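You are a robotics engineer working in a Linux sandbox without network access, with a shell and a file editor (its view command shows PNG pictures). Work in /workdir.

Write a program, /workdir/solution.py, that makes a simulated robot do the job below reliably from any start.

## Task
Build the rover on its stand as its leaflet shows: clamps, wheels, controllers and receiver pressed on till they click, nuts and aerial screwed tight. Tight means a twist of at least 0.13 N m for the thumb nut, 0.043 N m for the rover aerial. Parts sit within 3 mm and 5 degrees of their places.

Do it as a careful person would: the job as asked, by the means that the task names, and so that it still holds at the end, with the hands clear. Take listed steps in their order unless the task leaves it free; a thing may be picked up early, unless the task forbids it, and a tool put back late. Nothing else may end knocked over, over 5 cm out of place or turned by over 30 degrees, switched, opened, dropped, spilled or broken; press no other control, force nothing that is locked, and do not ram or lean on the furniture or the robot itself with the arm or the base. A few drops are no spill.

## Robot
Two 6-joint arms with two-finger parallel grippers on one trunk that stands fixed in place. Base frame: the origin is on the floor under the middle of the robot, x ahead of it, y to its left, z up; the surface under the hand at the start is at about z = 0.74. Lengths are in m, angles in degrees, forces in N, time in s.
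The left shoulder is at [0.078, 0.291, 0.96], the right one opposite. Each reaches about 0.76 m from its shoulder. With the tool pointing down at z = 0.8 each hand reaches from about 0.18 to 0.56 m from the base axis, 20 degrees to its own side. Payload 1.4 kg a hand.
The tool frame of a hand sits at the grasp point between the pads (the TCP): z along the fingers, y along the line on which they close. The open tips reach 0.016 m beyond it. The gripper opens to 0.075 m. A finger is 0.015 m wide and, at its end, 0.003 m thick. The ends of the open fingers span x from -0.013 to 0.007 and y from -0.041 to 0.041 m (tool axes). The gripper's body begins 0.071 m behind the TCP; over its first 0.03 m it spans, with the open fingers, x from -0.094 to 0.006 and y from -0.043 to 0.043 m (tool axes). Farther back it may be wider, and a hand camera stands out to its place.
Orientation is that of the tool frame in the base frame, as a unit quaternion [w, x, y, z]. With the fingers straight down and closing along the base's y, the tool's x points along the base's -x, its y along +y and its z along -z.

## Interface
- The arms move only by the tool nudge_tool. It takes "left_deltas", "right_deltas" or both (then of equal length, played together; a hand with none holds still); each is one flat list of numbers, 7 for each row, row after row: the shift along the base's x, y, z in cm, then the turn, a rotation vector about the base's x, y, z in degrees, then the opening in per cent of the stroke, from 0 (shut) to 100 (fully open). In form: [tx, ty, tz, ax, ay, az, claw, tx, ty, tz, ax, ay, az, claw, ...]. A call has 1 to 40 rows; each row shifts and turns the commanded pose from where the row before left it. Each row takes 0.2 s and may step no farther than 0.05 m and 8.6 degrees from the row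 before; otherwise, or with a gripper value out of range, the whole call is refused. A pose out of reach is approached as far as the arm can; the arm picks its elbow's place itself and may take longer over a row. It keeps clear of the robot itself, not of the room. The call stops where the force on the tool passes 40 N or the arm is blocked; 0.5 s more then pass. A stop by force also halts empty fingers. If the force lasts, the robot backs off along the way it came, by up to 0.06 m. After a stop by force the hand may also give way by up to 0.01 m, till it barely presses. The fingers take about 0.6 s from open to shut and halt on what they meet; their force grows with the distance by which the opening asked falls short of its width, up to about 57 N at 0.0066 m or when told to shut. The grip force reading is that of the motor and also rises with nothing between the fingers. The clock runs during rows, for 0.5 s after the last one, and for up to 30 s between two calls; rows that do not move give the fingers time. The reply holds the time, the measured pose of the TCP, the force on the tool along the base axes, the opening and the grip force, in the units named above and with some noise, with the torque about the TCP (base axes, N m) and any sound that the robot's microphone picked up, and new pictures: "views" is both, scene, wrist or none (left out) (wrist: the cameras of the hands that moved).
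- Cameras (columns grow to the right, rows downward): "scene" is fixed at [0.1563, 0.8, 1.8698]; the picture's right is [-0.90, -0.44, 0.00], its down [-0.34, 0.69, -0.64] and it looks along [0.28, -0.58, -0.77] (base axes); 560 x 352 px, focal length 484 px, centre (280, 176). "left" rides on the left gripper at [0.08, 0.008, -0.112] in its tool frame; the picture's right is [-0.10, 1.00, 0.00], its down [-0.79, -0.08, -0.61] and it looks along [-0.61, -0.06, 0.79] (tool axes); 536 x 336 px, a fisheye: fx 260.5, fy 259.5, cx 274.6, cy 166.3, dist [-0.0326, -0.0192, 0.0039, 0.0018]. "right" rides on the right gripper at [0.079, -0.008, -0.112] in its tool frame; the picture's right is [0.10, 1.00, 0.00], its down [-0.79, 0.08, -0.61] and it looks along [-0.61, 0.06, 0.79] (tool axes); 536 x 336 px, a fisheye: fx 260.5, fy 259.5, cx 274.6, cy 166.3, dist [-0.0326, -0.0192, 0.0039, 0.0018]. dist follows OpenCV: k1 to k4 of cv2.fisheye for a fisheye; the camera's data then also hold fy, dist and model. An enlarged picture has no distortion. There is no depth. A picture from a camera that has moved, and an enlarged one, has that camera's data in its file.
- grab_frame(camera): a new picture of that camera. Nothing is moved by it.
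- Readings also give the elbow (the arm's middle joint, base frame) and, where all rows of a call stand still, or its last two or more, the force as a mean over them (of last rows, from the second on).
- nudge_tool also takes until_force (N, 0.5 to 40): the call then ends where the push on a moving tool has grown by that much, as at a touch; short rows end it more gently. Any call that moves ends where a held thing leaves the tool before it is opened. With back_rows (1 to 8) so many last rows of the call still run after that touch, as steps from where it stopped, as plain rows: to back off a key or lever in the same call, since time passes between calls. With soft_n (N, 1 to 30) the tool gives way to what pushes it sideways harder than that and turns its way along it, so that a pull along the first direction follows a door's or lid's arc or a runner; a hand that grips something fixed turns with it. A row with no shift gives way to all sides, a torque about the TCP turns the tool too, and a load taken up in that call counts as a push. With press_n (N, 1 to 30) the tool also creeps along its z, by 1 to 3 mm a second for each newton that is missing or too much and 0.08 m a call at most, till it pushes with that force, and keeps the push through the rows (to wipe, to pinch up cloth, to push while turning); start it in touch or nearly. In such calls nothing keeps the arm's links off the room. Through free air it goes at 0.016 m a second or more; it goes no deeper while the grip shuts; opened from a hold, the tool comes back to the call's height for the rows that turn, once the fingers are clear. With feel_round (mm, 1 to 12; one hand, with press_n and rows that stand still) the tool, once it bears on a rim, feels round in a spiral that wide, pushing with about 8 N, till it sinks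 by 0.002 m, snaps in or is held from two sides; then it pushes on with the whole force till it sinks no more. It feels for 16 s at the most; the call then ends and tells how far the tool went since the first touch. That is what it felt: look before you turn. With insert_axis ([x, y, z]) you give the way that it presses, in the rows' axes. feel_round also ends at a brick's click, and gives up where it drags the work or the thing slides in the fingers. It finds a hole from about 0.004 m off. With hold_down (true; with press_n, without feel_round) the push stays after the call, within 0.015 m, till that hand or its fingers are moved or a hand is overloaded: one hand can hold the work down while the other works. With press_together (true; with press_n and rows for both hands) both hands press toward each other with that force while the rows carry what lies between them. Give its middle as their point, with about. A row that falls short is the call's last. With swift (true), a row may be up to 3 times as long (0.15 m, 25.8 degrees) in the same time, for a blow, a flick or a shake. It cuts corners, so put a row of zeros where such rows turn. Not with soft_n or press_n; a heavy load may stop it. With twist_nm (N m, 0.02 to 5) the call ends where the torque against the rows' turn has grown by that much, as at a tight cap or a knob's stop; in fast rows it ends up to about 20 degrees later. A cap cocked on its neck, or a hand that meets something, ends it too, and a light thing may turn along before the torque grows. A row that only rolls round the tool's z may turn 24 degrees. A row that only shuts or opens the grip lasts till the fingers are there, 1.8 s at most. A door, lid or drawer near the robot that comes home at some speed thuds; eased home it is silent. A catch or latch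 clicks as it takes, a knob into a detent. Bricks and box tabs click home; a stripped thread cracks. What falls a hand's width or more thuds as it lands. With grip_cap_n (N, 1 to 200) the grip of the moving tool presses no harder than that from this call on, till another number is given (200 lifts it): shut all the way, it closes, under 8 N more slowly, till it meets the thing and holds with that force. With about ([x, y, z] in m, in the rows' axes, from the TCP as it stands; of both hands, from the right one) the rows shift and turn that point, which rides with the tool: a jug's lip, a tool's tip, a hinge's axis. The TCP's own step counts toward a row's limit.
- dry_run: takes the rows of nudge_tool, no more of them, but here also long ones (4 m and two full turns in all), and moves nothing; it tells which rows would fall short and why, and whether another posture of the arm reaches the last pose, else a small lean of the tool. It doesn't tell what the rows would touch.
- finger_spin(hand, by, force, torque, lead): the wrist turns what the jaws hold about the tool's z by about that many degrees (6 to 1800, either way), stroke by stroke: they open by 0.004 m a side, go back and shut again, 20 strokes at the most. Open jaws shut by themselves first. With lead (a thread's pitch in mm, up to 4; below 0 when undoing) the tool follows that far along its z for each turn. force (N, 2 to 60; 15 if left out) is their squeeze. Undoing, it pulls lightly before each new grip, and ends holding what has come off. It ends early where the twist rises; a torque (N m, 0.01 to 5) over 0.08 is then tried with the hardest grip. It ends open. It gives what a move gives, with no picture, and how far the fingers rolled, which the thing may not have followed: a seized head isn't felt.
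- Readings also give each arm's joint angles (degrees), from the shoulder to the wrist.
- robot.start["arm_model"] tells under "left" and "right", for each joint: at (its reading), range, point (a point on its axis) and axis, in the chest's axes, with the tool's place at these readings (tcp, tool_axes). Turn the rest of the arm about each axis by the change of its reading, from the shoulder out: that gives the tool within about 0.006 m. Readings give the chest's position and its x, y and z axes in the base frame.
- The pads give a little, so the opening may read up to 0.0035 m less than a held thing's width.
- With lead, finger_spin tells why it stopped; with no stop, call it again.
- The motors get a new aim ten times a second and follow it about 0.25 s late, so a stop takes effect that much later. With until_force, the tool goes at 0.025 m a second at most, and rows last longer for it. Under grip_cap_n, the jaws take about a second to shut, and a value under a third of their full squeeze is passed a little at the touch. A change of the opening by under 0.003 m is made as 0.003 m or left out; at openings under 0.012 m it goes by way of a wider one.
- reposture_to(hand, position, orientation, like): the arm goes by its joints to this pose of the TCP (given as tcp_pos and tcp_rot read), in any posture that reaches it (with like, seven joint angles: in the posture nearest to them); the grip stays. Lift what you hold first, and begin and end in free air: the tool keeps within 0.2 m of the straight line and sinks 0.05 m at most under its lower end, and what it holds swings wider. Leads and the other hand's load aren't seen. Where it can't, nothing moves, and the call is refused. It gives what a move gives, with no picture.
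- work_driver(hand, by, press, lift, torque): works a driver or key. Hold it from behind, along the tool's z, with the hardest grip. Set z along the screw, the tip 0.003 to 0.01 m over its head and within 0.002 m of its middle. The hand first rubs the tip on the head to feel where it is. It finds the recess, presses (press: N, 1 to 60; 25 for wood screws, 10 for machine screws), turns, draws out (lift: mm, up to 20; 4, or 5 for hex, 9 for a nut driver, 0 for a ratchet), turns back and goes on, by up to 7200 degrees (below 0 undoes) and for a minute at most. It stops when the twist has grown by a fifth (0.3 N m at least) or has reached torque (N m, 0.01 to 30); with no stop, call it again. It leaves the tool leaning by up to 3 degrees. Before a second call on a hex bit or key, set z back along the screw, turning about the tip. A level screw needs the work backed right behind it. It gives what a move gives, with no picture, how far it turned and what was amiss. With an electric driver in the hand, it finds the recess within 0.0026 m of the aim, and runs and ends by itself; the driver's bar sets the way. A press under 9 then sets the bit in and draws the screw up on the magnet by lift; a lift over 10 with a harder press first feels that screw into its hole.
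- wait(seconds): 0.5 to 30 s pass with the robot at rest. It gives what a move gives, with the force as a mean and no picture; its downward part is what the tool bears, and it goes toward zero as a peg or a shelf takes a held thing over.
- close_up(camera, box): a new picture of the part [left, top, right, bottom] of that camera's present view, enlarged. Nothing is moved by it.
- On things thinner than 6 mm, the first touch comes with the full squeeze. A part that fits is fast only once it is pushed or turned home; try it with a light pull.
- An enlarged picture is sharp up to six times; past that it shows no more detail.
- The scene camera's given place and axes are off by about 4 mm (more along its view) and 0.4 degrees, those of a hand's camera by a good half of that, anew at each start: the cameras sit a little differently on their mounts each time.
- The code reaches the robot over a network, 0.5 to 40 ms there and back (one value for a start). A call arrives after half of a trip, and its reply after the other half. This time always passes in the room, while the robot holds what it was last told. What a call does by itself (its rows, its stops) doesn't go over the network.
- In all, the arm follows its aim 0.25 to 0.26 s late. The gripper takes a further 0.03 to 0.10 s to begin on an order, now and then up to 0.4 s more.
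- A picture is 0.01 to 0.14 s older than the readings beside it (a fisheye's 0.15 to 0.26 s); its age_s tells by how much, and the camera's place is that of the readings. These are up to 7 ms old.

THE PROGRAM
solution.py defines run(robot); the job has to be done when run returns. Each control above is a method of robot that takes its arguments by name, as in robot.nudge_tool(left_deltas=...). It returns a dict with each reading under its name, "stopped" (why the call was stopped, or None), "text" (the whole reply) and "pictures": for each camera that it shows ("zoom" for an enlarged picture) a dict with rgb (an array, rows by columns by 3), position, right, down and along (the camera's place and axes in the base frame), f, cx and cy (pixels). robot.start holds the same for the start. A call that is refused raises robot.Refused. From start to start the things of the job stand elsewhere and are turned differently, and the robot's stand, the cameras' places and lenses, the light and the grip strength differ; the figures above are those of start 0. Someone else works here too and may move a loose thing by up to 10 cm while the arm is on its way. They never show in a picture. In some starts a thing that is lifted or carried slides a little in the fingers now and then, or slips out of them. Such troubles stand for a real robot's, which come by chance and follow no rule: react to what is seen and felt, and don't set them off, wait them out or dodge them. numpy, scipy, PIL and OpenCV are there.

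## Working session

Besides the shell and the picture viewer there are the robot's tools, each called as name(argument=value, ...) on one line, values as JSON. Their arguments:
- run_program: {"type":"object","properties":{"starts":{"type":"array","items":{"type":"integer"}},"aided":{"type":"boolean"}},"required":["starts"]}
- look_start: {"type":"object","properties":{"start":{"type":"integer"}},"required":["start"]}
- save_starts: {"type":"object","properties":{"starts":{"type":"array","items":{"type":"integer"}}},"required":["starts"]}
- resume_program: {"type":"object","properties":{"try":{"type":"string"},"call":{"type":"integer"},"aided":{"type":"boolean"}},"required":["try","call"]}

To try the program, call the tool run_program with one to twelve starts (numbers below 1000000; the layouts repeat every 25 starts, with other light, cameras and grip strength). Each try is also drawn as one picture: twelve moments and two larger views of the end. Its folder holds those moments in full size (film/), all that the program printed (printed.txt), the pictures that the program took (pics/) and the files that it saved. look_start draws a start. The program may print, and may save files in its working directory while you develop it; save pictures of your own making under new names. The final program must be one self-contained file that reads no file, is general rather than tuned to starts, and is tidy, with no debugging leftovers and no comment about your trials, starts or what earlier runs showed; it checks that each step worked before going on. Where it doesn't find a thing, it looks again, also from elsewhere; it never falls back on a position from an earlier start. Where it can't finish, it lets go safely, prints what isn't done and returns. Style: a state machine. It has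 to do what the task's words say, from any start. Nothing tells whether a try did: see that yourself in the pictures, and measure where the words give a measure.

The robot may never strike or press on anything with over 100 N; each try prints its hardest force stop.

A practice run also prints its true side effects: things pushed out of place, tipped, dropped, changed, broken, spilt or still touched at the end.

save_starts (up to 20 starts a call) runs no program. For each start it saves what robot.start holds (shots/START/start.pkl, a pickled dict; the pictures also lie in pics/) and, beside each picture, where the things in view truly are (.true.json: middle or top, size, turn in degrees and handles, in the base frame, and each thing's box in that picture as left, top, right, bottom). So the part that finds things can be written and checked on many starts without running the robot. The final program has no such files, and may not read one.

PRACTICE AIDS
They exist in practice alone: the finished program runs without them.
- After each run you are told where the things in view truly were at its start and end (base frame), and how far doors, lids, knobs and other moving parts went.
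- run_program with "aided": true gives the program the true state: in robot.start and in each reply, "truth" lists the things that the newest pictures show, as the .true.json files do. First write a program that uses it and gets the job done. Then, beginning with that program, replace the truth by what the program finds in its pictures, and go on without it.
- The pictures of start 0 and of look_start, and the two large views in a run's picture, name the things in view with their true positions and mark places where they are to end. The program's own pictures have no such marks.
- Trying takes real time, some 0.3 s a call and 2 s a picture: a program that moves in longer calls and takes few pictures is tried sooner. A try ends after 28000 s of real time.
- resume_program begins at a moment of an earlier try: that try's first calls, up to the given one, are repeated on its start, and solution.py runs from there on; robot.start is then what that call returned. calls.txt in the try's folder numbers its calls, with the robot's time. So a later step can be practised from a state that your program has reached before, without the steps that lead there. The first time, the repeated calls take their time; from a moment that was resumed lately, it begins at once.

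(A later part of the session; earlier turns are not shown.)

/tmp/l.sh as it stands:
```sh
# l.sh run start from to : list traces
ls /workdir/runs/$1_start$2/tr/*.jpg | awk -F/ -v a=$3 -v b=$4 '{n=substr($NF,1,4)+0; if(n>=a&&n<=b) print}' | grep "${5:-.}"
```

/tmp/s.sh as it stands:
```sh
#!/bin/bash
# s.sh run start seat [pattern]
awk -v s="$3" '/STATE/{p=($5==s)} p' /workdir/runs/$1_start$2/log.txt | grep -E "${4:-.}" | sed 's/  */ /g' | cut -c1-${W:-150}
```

```bash
cd /workdir; cat src/f_plan.py
```

```text
from e_world import *  #dev


# ---------------------------------------------------------------- grips and where the hand fits

PAD = np.array([0, 0, 11 * MM])
LEANS = range(-30, 56, 5)
HOVER, HEADROOM = 0.045, 0.095
FIRST_TURN = 45
FINGERTIP = np.array([(x, y, 16) for x in (-5.6, 6) for y in (-2.8, 2.8)]) * MM
FINGER_FACE = np.array([(x, 0, z) for z in np.arange(-5, 16.1) for x in np.linspace(6, np.interp(z, (-5.5, 16), (-22, -5.6)), 7)]) * MM


def pinches(sites, width, leans=LEANS, cost=0.0, yaws=(0, 180)):
    """Ways to pinch a lying part. A site has the closing line as its y, and its origin where the fingertips end."""
    found = []
    for site, lean, yaw in itertools.product(sites, leans, yaws):
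        R, a = tool_axes(yaw, lean), np.radians(abs(lean))
        M = site @ pose(R, UP * (5 * np.cos(a) + 6 * np.sin(a)) * MM - R @ PAD)
        found.append(SimpleNamespace(pose=M, width=width * MM, cost=cost + abs(lean - 15) / 100))
    return found


def about_x(height, angle):
    return shift(z=height) @ pose(rx(angle))


def shaft_pinches():
    """Pinches of a motor's shaft, each as near to the collar as the outline of the fingers allows."""
    grips = pinches([about_x(9.9, roll) @ shift(z=-5.5) for roll in range(-40, 50, 10)], 5, range(-30, 31, 10))
    for grip in grips:
        x, y, z = move(grip.pose, FINGER_FACE).T / MM
        grip.pose = shift(20.3 - x[np.hypot(y, z - 9.9) < 4].min()) @ grip.pose
    return grips


CROSS = pose(rz(90))
GRIPS = {
    'motor': shaft_pinches()
    + pinches([about_x(9.9, roll) @ shift(-13, 0, -3) for roll in range(-30, 31, 10)], 20, range(-30, 51, 10), 0.5)
    + pinches([shift(-8, 0, 5) @ CROSS], 41.1, cost=1),
    'clamp': pinches([shift(x, -4.4, 2.5) for x in (-32, -26, -16, 16, 26, 32)], 8.8, range(-35, 51, 5)),
    'wheel': pinches([shift(x, 0, 36) for x in (-8, 0, 8)], 19.8),
    'battery': pinches([shift(0, 0, 8)], 35) + pinches([shift(x, 0, 8) for x in (-22, 22)], 35, cost=1)
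    + pinches([shift(0, 0, 8) @ CROSS], 70.3, cost=2),
    'deck': pinches([shift(0, 0, 1.8)], 52) + pinches([shift(x, 0, 1.8) for x in (-30, 30)], 52, cost=0.5)
    + pinches([shift(x, 0, 1.8) for x in (-65, 65)], 52, cost=1.5),
    'nut': pinches([shift(z=5.5)], 19.8, yaws=(0,)),
    'controller': pinches([shift(z=10.3) @ CROSS], 26.9) + pinches([shift(z=10.3)], 19.6, cost=0.3),
    'receiver': pinches([shift(z=6.5) @ CROSS], 34.2) + pinches([shift(z=6.5)], 22, cost=0.3),
    'aerial': pinches([shift(z=15)], 12.6, yaws=(0,)) + pinches([shift(-2.5, 0, 12)], 12.6, range(35, 56, 5), 2, (0,)),
}
TURNS = {'motor': 4, 'clamp': 2, 'battery': 2, 'controller': 2, 'nut': 24, 'aerial': 24}


@functools.lru_cache
def likenesses(name):
    """The turns of a part that leave it looking the same."""
    n = TURNS.get(name, 1)
    return np.array([pose(rz(360 * k / n)) for k in range(n)])


@functools.lru_cache
def grip_poses(name):
    """The tool's pose in the part's frame, for each likeness and grip."""
    return likenesses(name)[:, None] @ inv(KINDS[name].rests[0]) @ np.array([grip.pose for grip in GRIPS[name]])


def way_out(T):
    """The direction in which open fingers come to and leave the tool pose T."""
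    d = UP - T[..., 2:3, 1] * T[..., :3, 1] - 0.2 * T[..., :3, 2]
    return d / np.linalg.norm(d, axis=-1, keepdims=True)


@functools.lru_cache(64)
def hand_shape(width):
    """The hand's faces and corners; its body counts as some millimetres larger than it is."""
    solids = fingers(width) + PALM
    extra = np.array([0, 0.5, 2] * 2 + [4] * len(PALM)) * MM
    return (np.vstack([s.normals for s in solids]), np.concatenate([s.offsets + e for s, e in zip(solids, extra)]),
            np.vstack([s.corners for s in solids]), np.repeat(extra, 8))


def distances(T, width, points):
    """How far the hand keeps from each of the points; 1 for those well beside or before it."""
    normals, offsets, corners, _ = hand_shape(round(width, 3))
    local, found = move(inv(T), points), np.ones(len(points))
    near = (np.abs(local[:, 1]) < corners[:, 1].max() + 0.008) & (local[:, 2] < 0.024)
    found[near] = (local[near] @ normals.T - offsets).reshape(near.sum(), len(offsets) // 6, 6).max(2).min(1)
    return found


def clearance(T, width, points, table=TABLE):
    """How far the hand keeps from the points and from the table."""
    _, _, corners, extra = hand_shape(round(width, 3))
    return distances(T, width, points).min(initial=(move(T, corners)[:, 2] - extra).min() - table)


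def wrist_clear(arm, T, points):
    frames = links(arm.hand, inverse(arm.hand, T))
    joints = np.array([move(frames[2], np.array([-ELBOW_STEP, 0, FORE - 0.06])), frames[3][:3, 3], frames[4][:3, 3]])
    low = joints[joints[:, 2] < points[:, 2].max(initial=0) + 0.047]
    return joints[:, 2].min() > TABLE + 0.047 and all(np.linalg.norm(points - j, axis=1).min() > 0.047 for j in low)


class Station:
    """A part's pose, where it is to be taken or left (along way_in), with what stands round it. Rates the grips there."""

    def __init__(self, name, M, around, way_in=None, thing=None, skewed=False, turning=False):
        self.name, self.pose, self.around, self.way_in, self.thing, self.turning = name, M, around, way_in, thing, turning
        self.tools, self.own, self.known = M @ grip_poses(name), move(thing.pose if thing else M, SURFACES[name]), {}
        self.table = min(TABLE, self.own[:, 2].min())
        self.slacks = ((3, 0), (1.5, 0.3)) if way_in is not None else ((14, 1), (9, 1.3)) if skewed else ((7, 0), (4, 0.3), (2.5, 0.8))

    def strain(self, arm):
        """For each likeness and grip, the arm's strain; where it cannot get there, it is infinite."""
        if arm not in self.known:
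            T = self.tools
            room = np.minimum(arm.room(T), arm.room(nudged(T, HOVER * way_out(T))) + 1)
            lowest = (T[..., 2, :3] @ hand_shape(0.01)[2].T - hand_shape(0.01)[3]).min(-1) + T[..., 2, 3]
            cost = np.where((room > 1) & (lowest > self.table), arm.strain(T, room), np.inf)
            self.known[arm] = np.maximum(cost, np.roll(cost, FIRST_TURN // 15, 0)) if self.turning else cost
        return self.known[arm]

    def space(self, v, g):
        """The widest opening that there is room for, and the cost of how tight it is; or None."""
        if (v, g) not in self.known:
            T, width = self.tools[v, g], GRIPS[self.name][g].width
            around = self.around[np.abs(self.around - T[:3, 3] + 0.09 * T[:3, 2]).max(1) < 0.15]
            points, self.known[v, g] = np.vstack([around, self.own]), None
            shut = [(nudged(T, d * (UP if self.way_in is None else self.way_in)), width, around) for d in (0, 0.012)]
            for slack, cost in self.slacks:
                opening, least = min(width + 2 * slack * MM, STROKE), 2.5 * MM
                for trial in shut + [(nudged(T, d * way_out(T)), opening, points) for d in (0, 0.01, 0.025, HOVER)]:
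                    least = min(least, clearance(*trial, self.table)) if least > 0.6 * MM else least
                if least > 0.6 * MM:
                    self.known[v, g] = opening, cost + 0.5 * (2.5 - least / MM)
                    break
        return self.known[v, g]

    def hold(self, arm, g):
        """The best way for the arm to have grip g here, or None."""
        strain = self.strain(arm)[:, g]
        for v in np.argsort(strain)[:min(np.isfinite(strain).sum(), 10)]:
            if self.space(v, g) and wrist_clear(arm, self.tools[v, g], self.around):
                opening, cost = self.space(v, g)
                return SimpleNamespace(thing=self.thing, tool=self.tools[v, g], part=self.pose @ likenesses(self.name)[v],
                                       width=GRIPS[self.name][g].width, opening=opening, cost=cost + strain[v])
        return None

    def can_take(self, arms):
        return any(self.hold(arm, g) for arm in arms for g in np.argsort(self.strain(arm).min(0)))


def cheapest(options):
    return min((option for option in options if option), key=lambda option: option.cost, default=None)


def hopes(arms, sources, targets):
    """For each way to pair them, the least that each grip can cost, going by the arms' reach alone."""
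    own = np.array([grip.cost for grip in GRIPS[sources[0].name]])
    return [(own + source.strain(arm).min(0) + target.strain(arm).min(0), arm, source, target)
            for arm, source, target in itertools.product(arms, sources, targets)]


def hope(arms, sources, targets):
    return min(costs.min() for costs, *_ in hopes(arms, sources, targets))


def best_carry(arms, sources, targets):
    """The best way for one arm to carry a part from one of the sources to one of the targets, or None."""
    options = [(cost, g, *pair) for costs, *pair in hopes(arms, sources, targets) for g, cost in enumerate(costs)]
    best = None
    for least, g, arm, source, target in sorted(options, key=lambda option: option[0]):
        if least >= (best.cost - 0.1 if best else np.inf):
            break
        leave = target.hold(arm, g)
        take = leave and source.hold(arm, g)
        if take:
            cost = GRIPS[source.name][g].cost + take.cost + leave.cost
            best = cheapest([best, SimpleNamespace(arm=arm, take=take, leave=leave, cost=cost, staged=False)])
    return best


POKES = np.array([pose(tool_axes(yaw, lean) @ rz(roll)) for yaw, lean, roll in itertools.product(
    range(-90, 91, 15), (0, 10, 20, 30, 40, 45, 50, 55, 60, 65, 70, 80), (0, -60, 60, -90, 90))])
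WIGGLES = np.array([pose(turn_matrix(v)) for v in itertools.product((0, -1.5, 1.5), repeat=3)])


def fingertip_on(tools, point, push):
    """The tool poses, shifted so that the shut fingers touch the point with what is foremost along push."""
    tips = FINGERTIP @ tools[:, :3, :3].transpose(0, 2, 1)
    touching = np.exp((tips @ push - (tips @ push).max(1, keepdims=True)) / (0.4 * MM))[..., None]
    return nudged(tools, point - tools[:, :3, 3] - (tips * touching).sum(1) / touching.sum(1))


def pokes(arms, point, push, around, force, margin=2.5 * MM):
    """The arms and poses in which shut fingers can press on a point along the direction push, best first."""
    tools = fingertip_on(POKES[POKES[:, :3, 2] @ push > 0.3], point, push)
    around, found = around[np.linalg.norm(around - point, axis=1) < 0.32], []
    for arm in arms:
        rooms = np.minimum(arm.room(tools), arm.room(nudged(tools, -0.025 * push)))
        for T, room in zip(tools[rooms > 2], rooms[rooms > 2]):
            pushed, excess = arm.straightest(T, push, point, force) if force > 5 else (push, 0)
            slant = np.linalg.norm(np.cross(pushed, push)) / force
            found.append((arm.strain(T, room) + 1 - T[:3, 2] @ push + 0.3 * abs(T[2, 1]) + 2 * slant + 3 * excess, arm, T))
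    for _, arm, T in sorted(found, key=lambda f: f[0]):
        if all(clearance(nudged(T, -d * push), 0.0, around) > margin for d in (0, 0.012, 0.025)) and wrist_clear(arm, T, around):
            yield arm, T


def vice(hub, yaw, lean, tilt, aside):
    """A grip with one finger on the inside of the chassis's wall, that far aside from a wheel's axis, and the other on
    the wheel, whose outer face is at hub. Returns the tool's pose on the chassis, the width, and how far off the axis it presses."""
    side, R = np.sign(hub[1]), tool_axes(yaw, lean, tilt)
    outward, face = side * R[:, 1], FINGER_FACE @ R.T
    place = np.array([hub[0] + aside, 0, 9 * MM]) - (face[-4, 0], 0, face[:, 2].min())
    place[1] = side * (WALL_INSIDE * MM - (side * face[face[:, 2] + place[2] < WALL_TOP * MM, 1]).max())
    widths = (hub[1] - place[1] - face[:, 1]) / outward[1]
    off_axis = np.linalg.norm((place + face + widths[:, None] * outward - hub)[:, ::2], axis=1)
    width = widths[off_axis < max(24 * MM, off_axis.min() + MM)].max()
    return pose(R, place + outward * width / 2), width, off_axis[np.abs(widths - width) < 0.2 * MM].min()


def vices(arms, base, hub, around):
    """The arms, tool poses and openings with which the fingers can squeeze a wheel home against the wall, best first."""
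    found = []
    for yaw, lean, tilt, aside in itertools.product((-24, -18, -12, 12, 18, 24), range(-20, 51, 10), (-3, 0, 3, 6), range(15, 31, 3)):
        side = np.sign(hub[1])
        T, width, off_axis = vice(hub, yaw, lean, side * tilt, side * np.sign(yaw) * aside * MM)
        for arm in arms:
            room = arm.room(np.array([base @ T, nudged(base @ T, HOVER * way_out(base @ T))])).min()
            if room > 1 and off_axis < 14 * MM:
                found.append((arm.strain(base @ T, room) + off_axis / (4 * MM) + abs(yaw) / 40, arm, base @ T, width + 5 * MM))
    around = around[np.linalg.norm(around - move(base, hub), axis=1) < 0.3]
    for errors in ((-2.5 * MM, 2.5 * MM), (0,)):
        for _, arm, T, opening in sorted(found, key=lambda f: f[0]):
            trials = (nudged(T, d * way_out(T) + error * base[:3, 0]) for d in (0, 0.01, 0.025) for error in errors)
            if all(clearance(M, opening, around) > 1.2 * MM - abs(errors[0]) / 3 for M in trials) and wrist_clear(arm, T, around):
                yield arm, T, opening


def glide(arm, T, points, around, least):
    """Tool poses that keep the fingertip on each of the points in turn, turning a little where hand or joints
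    would run short of room; or None."""
    path = []
    for point in points:
        tools = fingertip_on(WIGGLES @ T, point, -UP)
        near = around[distances(tools[0], 0.0, around) < 0.012]
        ease = np.minimum([clearance(M, 0.0, near) / MM for M in tools], np.minimum(2 * arm.room(tools) - 5, 3))
        if ease.max() < least:
            return None
        T = tools[ease.argmax()]
        path.append(T)
    return path


def longest_run(free):
    """The longest run of true entries, counted downward round a ring."""
    count, best = len(free), []
    for first in range(count):
        run = list(itertools.takewhile(lambda v: free[v], ((first - k) % count for k in range(count))))
        best = max(best, run, key=len)
    return best


def best_arc(arms, station):
    """An arm and its tool poses along the longest clockwise turn of a part on its stud, if it can with a well bent elbow."""
    best = (None, [])
    for elbow in (ELBOW_STEADY + 5, ELBOW_STEADY - 8, 0):
        options = [(longest_run((station.strain(arm)[:, g] < 1.1) & (arm.joints(station.tools[:, g])[:, 2] > elbow)), arm, g)
                   for arm in arms for g, grip in enumerate(GRIPS[station.name]) if grip.cost < 1]
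        for run, arm, g in sorted(options, key=lambda option: -len(option[0])):
            if len(run) > len(best[1]):
                run = longest_run([v in run and bool(station.space(v, g)) and station.space(v, g)[1] < 0.8
                                   and wrist_clear(arm, station.tools[v, g], station.around) for v in range(len(station.tools))])
                best = max(best, (arm, station.tools[run, g]), key=lambda b: len(b[1]))
        if len(best[1]) > 4:
            break
    return best


def depth_in(points, shape):
    """How far each of the points lies inside the outline that a shape has from above."""
    hull = cv2.convexHull((shape[:, :2] / MM).astype(np.float32))
    return np.array([cv2.pointPolygonTest(hull, (float(x), float(y)), True) for x, y in points[:, :2] / MM]) * MM


def top_spots(thing):
    """Some points, spread over a part's top, that a fingertip can rest on."""
    shape = move(thing.pose, SURFACES[thing.name])
    body = max(thing.solids, key=lambda s: np.ptp(s.corners, axis=0).prod() / len(s.corners) ** 0.5)
    corners = move(thing.pose, body.corners)
    spots = corners.mean(0) + np.array(list(itertools.product(range(-46, 47, 2), range(-46, 47, 2), [0]))) * MM
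    spots, chosen = spots[depth_in(spots, corners) > 2.8 * MM], [corners.mean(0)]
    for _ in range(12):
        chosen.append(spots[cKDTree(chosen).query(spots)[0].argmax()])
    return np.array([(*p[:2], shape[np.linalg.norm((shape - p)[:, :2], axis=1) < 6 * MM, 2].max(initial=TABLE)) for p in chosen])


def drag_spots(thing, tops, angle):
    """Where a fingertip can move a part toward a heading, each with a cost and the force to bear down with: behind the
    part and below its top, or else on its top, so far back that the table's friction cannot tip it."""
    shape, ahead = move(thing.pose, SURFACES[thing.name]), rz(angle)[:, 0]
    line = shape.mean(0) - np.arange(0, 0.11, MM)[:, None] * ahead
    behind = line[np.argmax(depth_in(line, shape) < -7 * MM)]
    away = np.linalg.norm((shape - behind)[:, :2], axis=1)
    top = shape[away < away.min() + 6 * MM, 2].max()
    found = [(cost, (*behind[:2], max(top - depth * MM, TABLE + 4 * MM)), 0.0) for depth, cost in ((9, 0), (5, 0.4))]
    firm = depth_in(tops + (tops[:, 2:] - TABLE) * ahead, shape[shape[:, 2] < TABLE + 0.008])
    return found + [(4 - 0.3 * min(firm[k] / MM, 9), tuple(tops[k]), 2.5) for k in np.argsort(-firm)[:6] if firm[k] > -3 * MM]


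def best_drag(arms, thing, around, later):
    """An arm, the tool poses along which its shut fingers drag a part to a nearer or freer place, away from what
    stands round it now and later, and the force to bear down with; or None."""
    shape, tops = move(thing.pose, SURFACES[thing.name]), top_spots(thing)
    middle, present, future = shape.mean(0), cKDTree(around[:, :2]), cKDTree(later[:, :2])
    around = around[np.linalg.norm(around - middle, axis=1) < 0.35]
    least, options = min(present.query(shape[::3, :2])[0].min() - 0.5 * MM, 5 * MM), []

    def badness(way):
        room = future.query(shape[::3, :2] + way[:2])[0].min()
        there, far = Station(thing.name, nudged(thing.pose, way), around), stretch(middle + way)
        strain = min(1 + far, *(there.strain(arm).min() for arm in arms))
        return strain + 30 * max(far - 0.58, 0) - 30 * min(room, 0.035) + 2 * np.linalg.norm(way)

    @functools.cache
    def starts(spot, tight):
        found = itertools.islice(pokes(arms, np.array(spot), -UP, around, 2, (-8 if tight else 2.5) * MM), 5)
        return [(arm, glide(arm, T, np.array([spot] * 6), around, -np.inf)[-1]) for arm, T in found]

    here = badness(np.zeros(3))
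    for angle in range(0, 360, 15):
        spots = drag_spots(thing, tops, angle)
        for way in np.outer((0.03, 0.06, 0.09, 0.12), rz(angle)[:, 0]):
            free = all(present.query(shape[::3, :2] + k * way[:2])[0].min() > least for k in np.linspace(0.1, 1, 10))
            gain = here - badness(way)
            if free and within_reach(middle + 1.2 * way) and gain > -0.3:
                options += [(10 * (gain < 0.4) - gain + cost + 1.5 * tight, way, spot, force, tight)
                            for cost, spot, force in spots for tight in (False, True)]
    for _, way, spot, force, tight in sorted(options, key=lambda option: option[0]):
        for arm, T in starts(spot, tight):
            path = glide(arm, T, np.linspace(spot, spot + way, int(np.linalg.norm(way) / 0.006) + 1), around, -2.5 if tight else 1.5)
            if path:
                return arm, np.array(path), force
    return None
```

```bash
cd /workdir; W=200 /tmp/s.sh 029 76 5 | sed -n 12,75p; bash /tmp/l.sh 029 76 334 420 clamp
```

```text
[334 585s] see clamp found 0.77 sure 0.5 surprise 1.4 moved [ 0.21 -0.24 -0.01 -0.93 0.16 0.51]
[334 585s] see clamp found 0.77 sure 0.51 surprise 0.5 moved [ 0.3 -0.2 0. -1.25 0.15 0.58]
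[334 585s] STATE fit 5 clamp
[336 591s] see clamp found 0.83 sure 0.64 surprise 6.9 moved [-0.9 -0.67 -0.91 0.27 -1.86 0.08]
[336 591s] see clamp found 0.87 sure 0.65 surprise 5.7 moved [-3.15 -0.77 -3.76 -1.62 -1.73 1.13]
[336 591s] see chassis found 0.72 sure 0.0 surprise 3.7 moved [-0. -0.03 0.24 1.19 1.48 -0.63]
[336 591s] aim 32.79 [-2.49 -0.96 0. ] room 13.94 6.3
[338 594s] see clamp found 0.73 sure 0.56 surprise 1.9 moved [-0.32 0.04 -0.79 -0.08 -1.31 -0.03]
[338 594s] see clamp found 0.78 sure 0.56 surprise 3.5 moved [-1.44 0.98 -3.28 -3.2 2.46 1.63]
[338 594s] see chassis found 0.64 sure 0.0 surprise 6.3 moved [-0.09 -0.02 0.22 0.73 2.2 -0.52]
[338 594s] aim 9.95 [-1.63 0.21 0. ] room 12.23 5.55
[341 598s] advance 0.05 [-0.52 0.04 0. ]
[344 600s] see clamp found 0.9 sure 0.72 surprise 3.9 moved [-1.08 -0.01 -0.74 0.03 -0.82 -0.2 ]
[344 600s] see clamp found 0.88 sure 0.7 surprise 0.9 moved [-0.74 -0.08 -0. 0.23 0.03 -0.25]
[344 600s] see chassis found 0.7 sure 0.0 surprise 3.1 moved [-0.01 0.01 0.06 -0.1 1.03 -0.77]
[344 600s] aim -3.79 [-0.46 2.23 0. ] room 13.14 6.07
[347 605s] STATE check 5 clamp
[348 605s] see chassis found 0.62 sure 0.0 surprise 1.0 moved [-0.04 0.06 0.05 -0.18 0.48 -0.25]
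[348 605s] see clamp found 0.66 sure 0.65 surprise 12.0 moved [-1.42 -3. 6.78 -1.21 -0.39 -3.58]
[348 605s] MISFIT clamp [-1.21 -0.4 -1.74] 3.33 0.65
[348 605s] STATE fasten 5 clamp
[352 620s] see chassis found 0.75 sure 0.0 surprise 2.0 moved [-0.08 -0.04 -0.07 0.82 -0.98 -0.08]
[356 627s] press [ 0. 0. -12.] 0.0 [ 0.01 0.03 -0.07 -0.87 0.28 0.31] [-5.2 -3.1 4.7]
[357 630s] press [ 0. 0. -18.] 0.0 [-0.13 -0.06 0.08 -0.75 -0.08 0.2 ] [-4.1 -2.9 5.7]
[358 632s] press [ 1.16 -0.31 -24. ] 0.0 [-0.71 0. -0.08 0.23 -1.09 1.08] [8. 5.8 5. ]
[359 635s] press [ 3.5 -0. -28. ] 0.0 [-0.72 0. -0.1 -0.18 -1.24 0.16] [-6.1 -2.9 5.8]
[360 637s] ! nudge_tool stopped: stopped in row 8 (right hand): the arm was blocked (hand on something outside); the commanded pose is now the measured one
[364 642s] STATE check 5 clamp
[366 642s] see chassis found 0.74 sure 0.0 surprise 1.8 moved [-0.07 -0.05 0.03 0.34 0.5 0.51]
[366 642s] see clamp found 0.8 sure 0.77 surprise 78.3 moved [ 1.22 3.77 10.07 1.97 3.77 -3.21]
[366 642s] MISFIT clamp [ 1.94 3.79 -3.21] 3.95 0.77
[369 647s] see chassis found 0.72 sure 0.0 surprise 2.3 moved [0.1 0.07 0.04 0.34 0.85 0.18]
[369 647s] see clamp found 0.5 sure 0.46 surprise 50.6 moved [-10.11 0.44 -0.47 -1.92 3.05 0.46]
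[369 647s] see clamp found 0.86 sure 0.85 surprise 14.1 moved [ 0.74 1.44 0.22 -2.43 4.98 1.09]
[369 647s] MISFIT clamp [-0.53 8.75 -2.13] 5.53 0.85
[369 647s] STATE fasten 5 clamp
[372 656s] see chassis found 0.69 sure 0.0 surprise 2.0 moved [ 0.05 -0. 0.11 -0.81 1.17 -0.03]
[378 664s] press [ 0. 0. -12.] 0.0 [ 0.03 0.02 0.04 -1.33 -0.94 0.2 ] [-11.6 -5.8 4.4]
[379 667s] press [ 0. 0. -18.] 0.0 [-0.39 0.44 0.07 -0.78 -0.91 0.8 ] [9.3 4.8 5.3]
[380 669s] press [ 0.6 -0. -24. ] 0.0 [-0.04 -0.09 0.02 -1.16 -0.39 0.31] [-6.5 -3.7 3.5]
[381 672s] press [ 2.7 0.72 -28. ] 0.0 [-0.07 0.08 0.07 -1.34 -0.31 0.22] [-4. -2.1 5.3]
[382 674s] ! nudge_tool stopped: stopped in row 8 (right hand): the arm was blocked (hand on something outside); the commanded pose is now the measured one
[386 679s] STATE check 5 clamp
[388 679s] see chassis found 0.67 sure 0.0 surprise 0.4 moved [-0.01 0.05 0. 0.1 0.18 0.21]
[388 679s] see clamp found 0.72 sure 0.68 surprise 24.8 moved [ 1.56 0.11 8.8 1.51 1.68 -3.77]
[388 679s] MISFIT clamp [ 1.5 1.69 -3.77] 1.56 0.68
[391 686s] see chassis found 0.71 sure 0.0 surprise 1.2 moved [0.09 0.03 0. 0.3 0.45 0.19]
[391 686s] see clamp found 0.32 sure 0.25 surprise 71.7 moved [-6.76 -1.69 -3.19 -3.14 3.63 0.83]
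[391 686s] see clamp found 0.72 sure 0.65 surprise 12.8 moved [-3.08 -1.48 -1.47 0.38 4.59 1.31]
[391 686s] MISFIT clamp [ 1.84 6.29 -2.46] 2.0 0.65
[391 686s] STATE fasten 5 clamp
[394 692s] see chassis found 0.77 sure 0.0 surprise 2.1 moved [ 0.1 0.08 0.08 -0.46 1.1 -0.32]
[404 703s] press [ 0. 0. -12.] 0.0 [ 0.78 -0.43 -0.01 0.98 -0.07 5.77] [4.1 1.4 8.4]
[405 706s] press [ 0. 0. -18.] 0.0 [-0.06 0.31 -0.26 -1.06 -2.71 0.2 ] [-7.3 -3.6 5. ]
[406 709s] press [ 1.16 -0.31 -24. ] 0.0 [-0.15 0.24 -0.32 -0.6 -2.84 0.82] [10.9 4.8 5.7]
[407 711s] press [ 3.5 -0. -28. ] 0.0 [-0.39 0.37 -0.38 -0.43 -3.31 0.73] [8.2 4.1 4.2]
[408 713s] ! nudge_tool stopped: stopped in row 8 (right hand): the arm was blocked (hand on something outside); the commanded pose is now the measured one
[412 718s] STATE check 5 clamp
[414 719s] see chassis found 0.74 sure 0.0 surprise 2.1 moved [ 0.07 0.08 0.03 -0.51 1.08 0.26]
[414 719s] see clamp found 0.39 sure 0.29 surprise 13.6 moved [ 2.26 0.28 7.12 -0.85 0.47 7.82]
[414 719s] see clamp found 0.52 sure 0.3 surprise 21.0 moved [-2.32 -6.28 -0.03 -4.46 -0.57 6.5 ]
[414 719s] see clamp found 0.72 sure 0.7 surprise 10.9 moved [ -2.86 -18.66 8.17 0.62 8.43 5.92]
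[414 719s] MISFIT clamp [0.54 8.44 5.91] 18.85 0.7
[419 732s] see chassis found 0.75 sure 0.0 surprise 5.5 moved [-0. -0.01 0.03 1.47 0.95 -0.73]
/workdir/runs/029_start76/tr/0334_clamp.jpg
/workdir/runs/029_start76/tr/0334x_clamp.jpg
/workdir/runs/029_start76/tr/0336_clamp.jpg
/workdir/runs/029_start76/tr/0336x_clamp.jpg
/workdir/runs/029_start76/tr/0338_clamp.jpg
/workdir/runs/029_start76/tr/0338x_clamp.jpg
/workdir/runs/029_start76/tr/0344_clamp.jpg
/workdir/runs/029_start76/tr/0344x_clamp.jpg
/workdir/runs/029_start76/tr/0348_clamp.jpg
/workdir/runs/029_start76/tr/0366_clamp.jpg
/workdir/runs/029_start76/tr/0369_clamp.jpg
/workdir/runs/029_start76/tr/0369x_clamp.jpg
/workdir/runs/029_start76/tr/0388_clamp.jpg
/workdir/runs/029_start76/tr/0391_clamp.jpg
/workdir/runs/029_start76/tr/0391x_clamp.jpg
/workdir/runs/029_start76/tr/0414_clamp.jpg
/workdir/runs/029_start76/tr/0414x_clamp.jpg
/workdir/runs/029_start76/tr/0414xx_clamp.jpg
/workdir/runs/029_start76/tr/0419_clamp.jpg
/workdir/runs/029_start76/tr/0419x_clamp.jpg
```

```bash
cd /workdir; cat /tmp/crop.py; cat dev/m.py; T=runs/029_start76/tr; python dev/m.py 3 520 $T/0338_clamp.jpg $T/0344_clamp.jpg $T/0348_clamp.jpg $T/0352_chassis.jpg $T/0366_clamp.jpg $T/0369x_clamp.jpg
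```

```text
import sys; sys.path.insert(0,'/workdir/dev')
from harness import *
from i_machine import *
ims=[]
for f in sys.argv[2:]:
    t=pickle.load(open(f.replace('.jpg','.pkl'),'rb')); v=View(t['rgb'],t['f'],t['centre'],t['pose'])
    name=f.split('_')[-1].split('.')[0]
    uv=v.pixel(move(t['fit'],SURFACES[name])); c=uv.mean(0); h=np.ptp(uv,axis=0).max()*0.7
    im=Image.fromarray(t['rgb']).crop((int(c[0]-h),int(c[1]-h),int(c[0]+h),int(c[1]+h))).resize((320,320),Image.LANCZOS).rotate(180); ims.append(im)
n=int(sys.argv[1]); W=Image.new('RGB',(320*n,320*((len(ims)+n-1)//n)))
for i,im in enumerate(ims): W.paste(im,(320*(i%n),320*(i//n)))
W.save('/tmp/a.png')
from dv import *
# montage of trace pictures: m.py cols size files...
cols,size=int(sys.argv[1]),int(sys.argv[2])
montage([np.array(Image.open(f).convert('RGB')) for f in sys.argv[3:]],cols,size=size)
```

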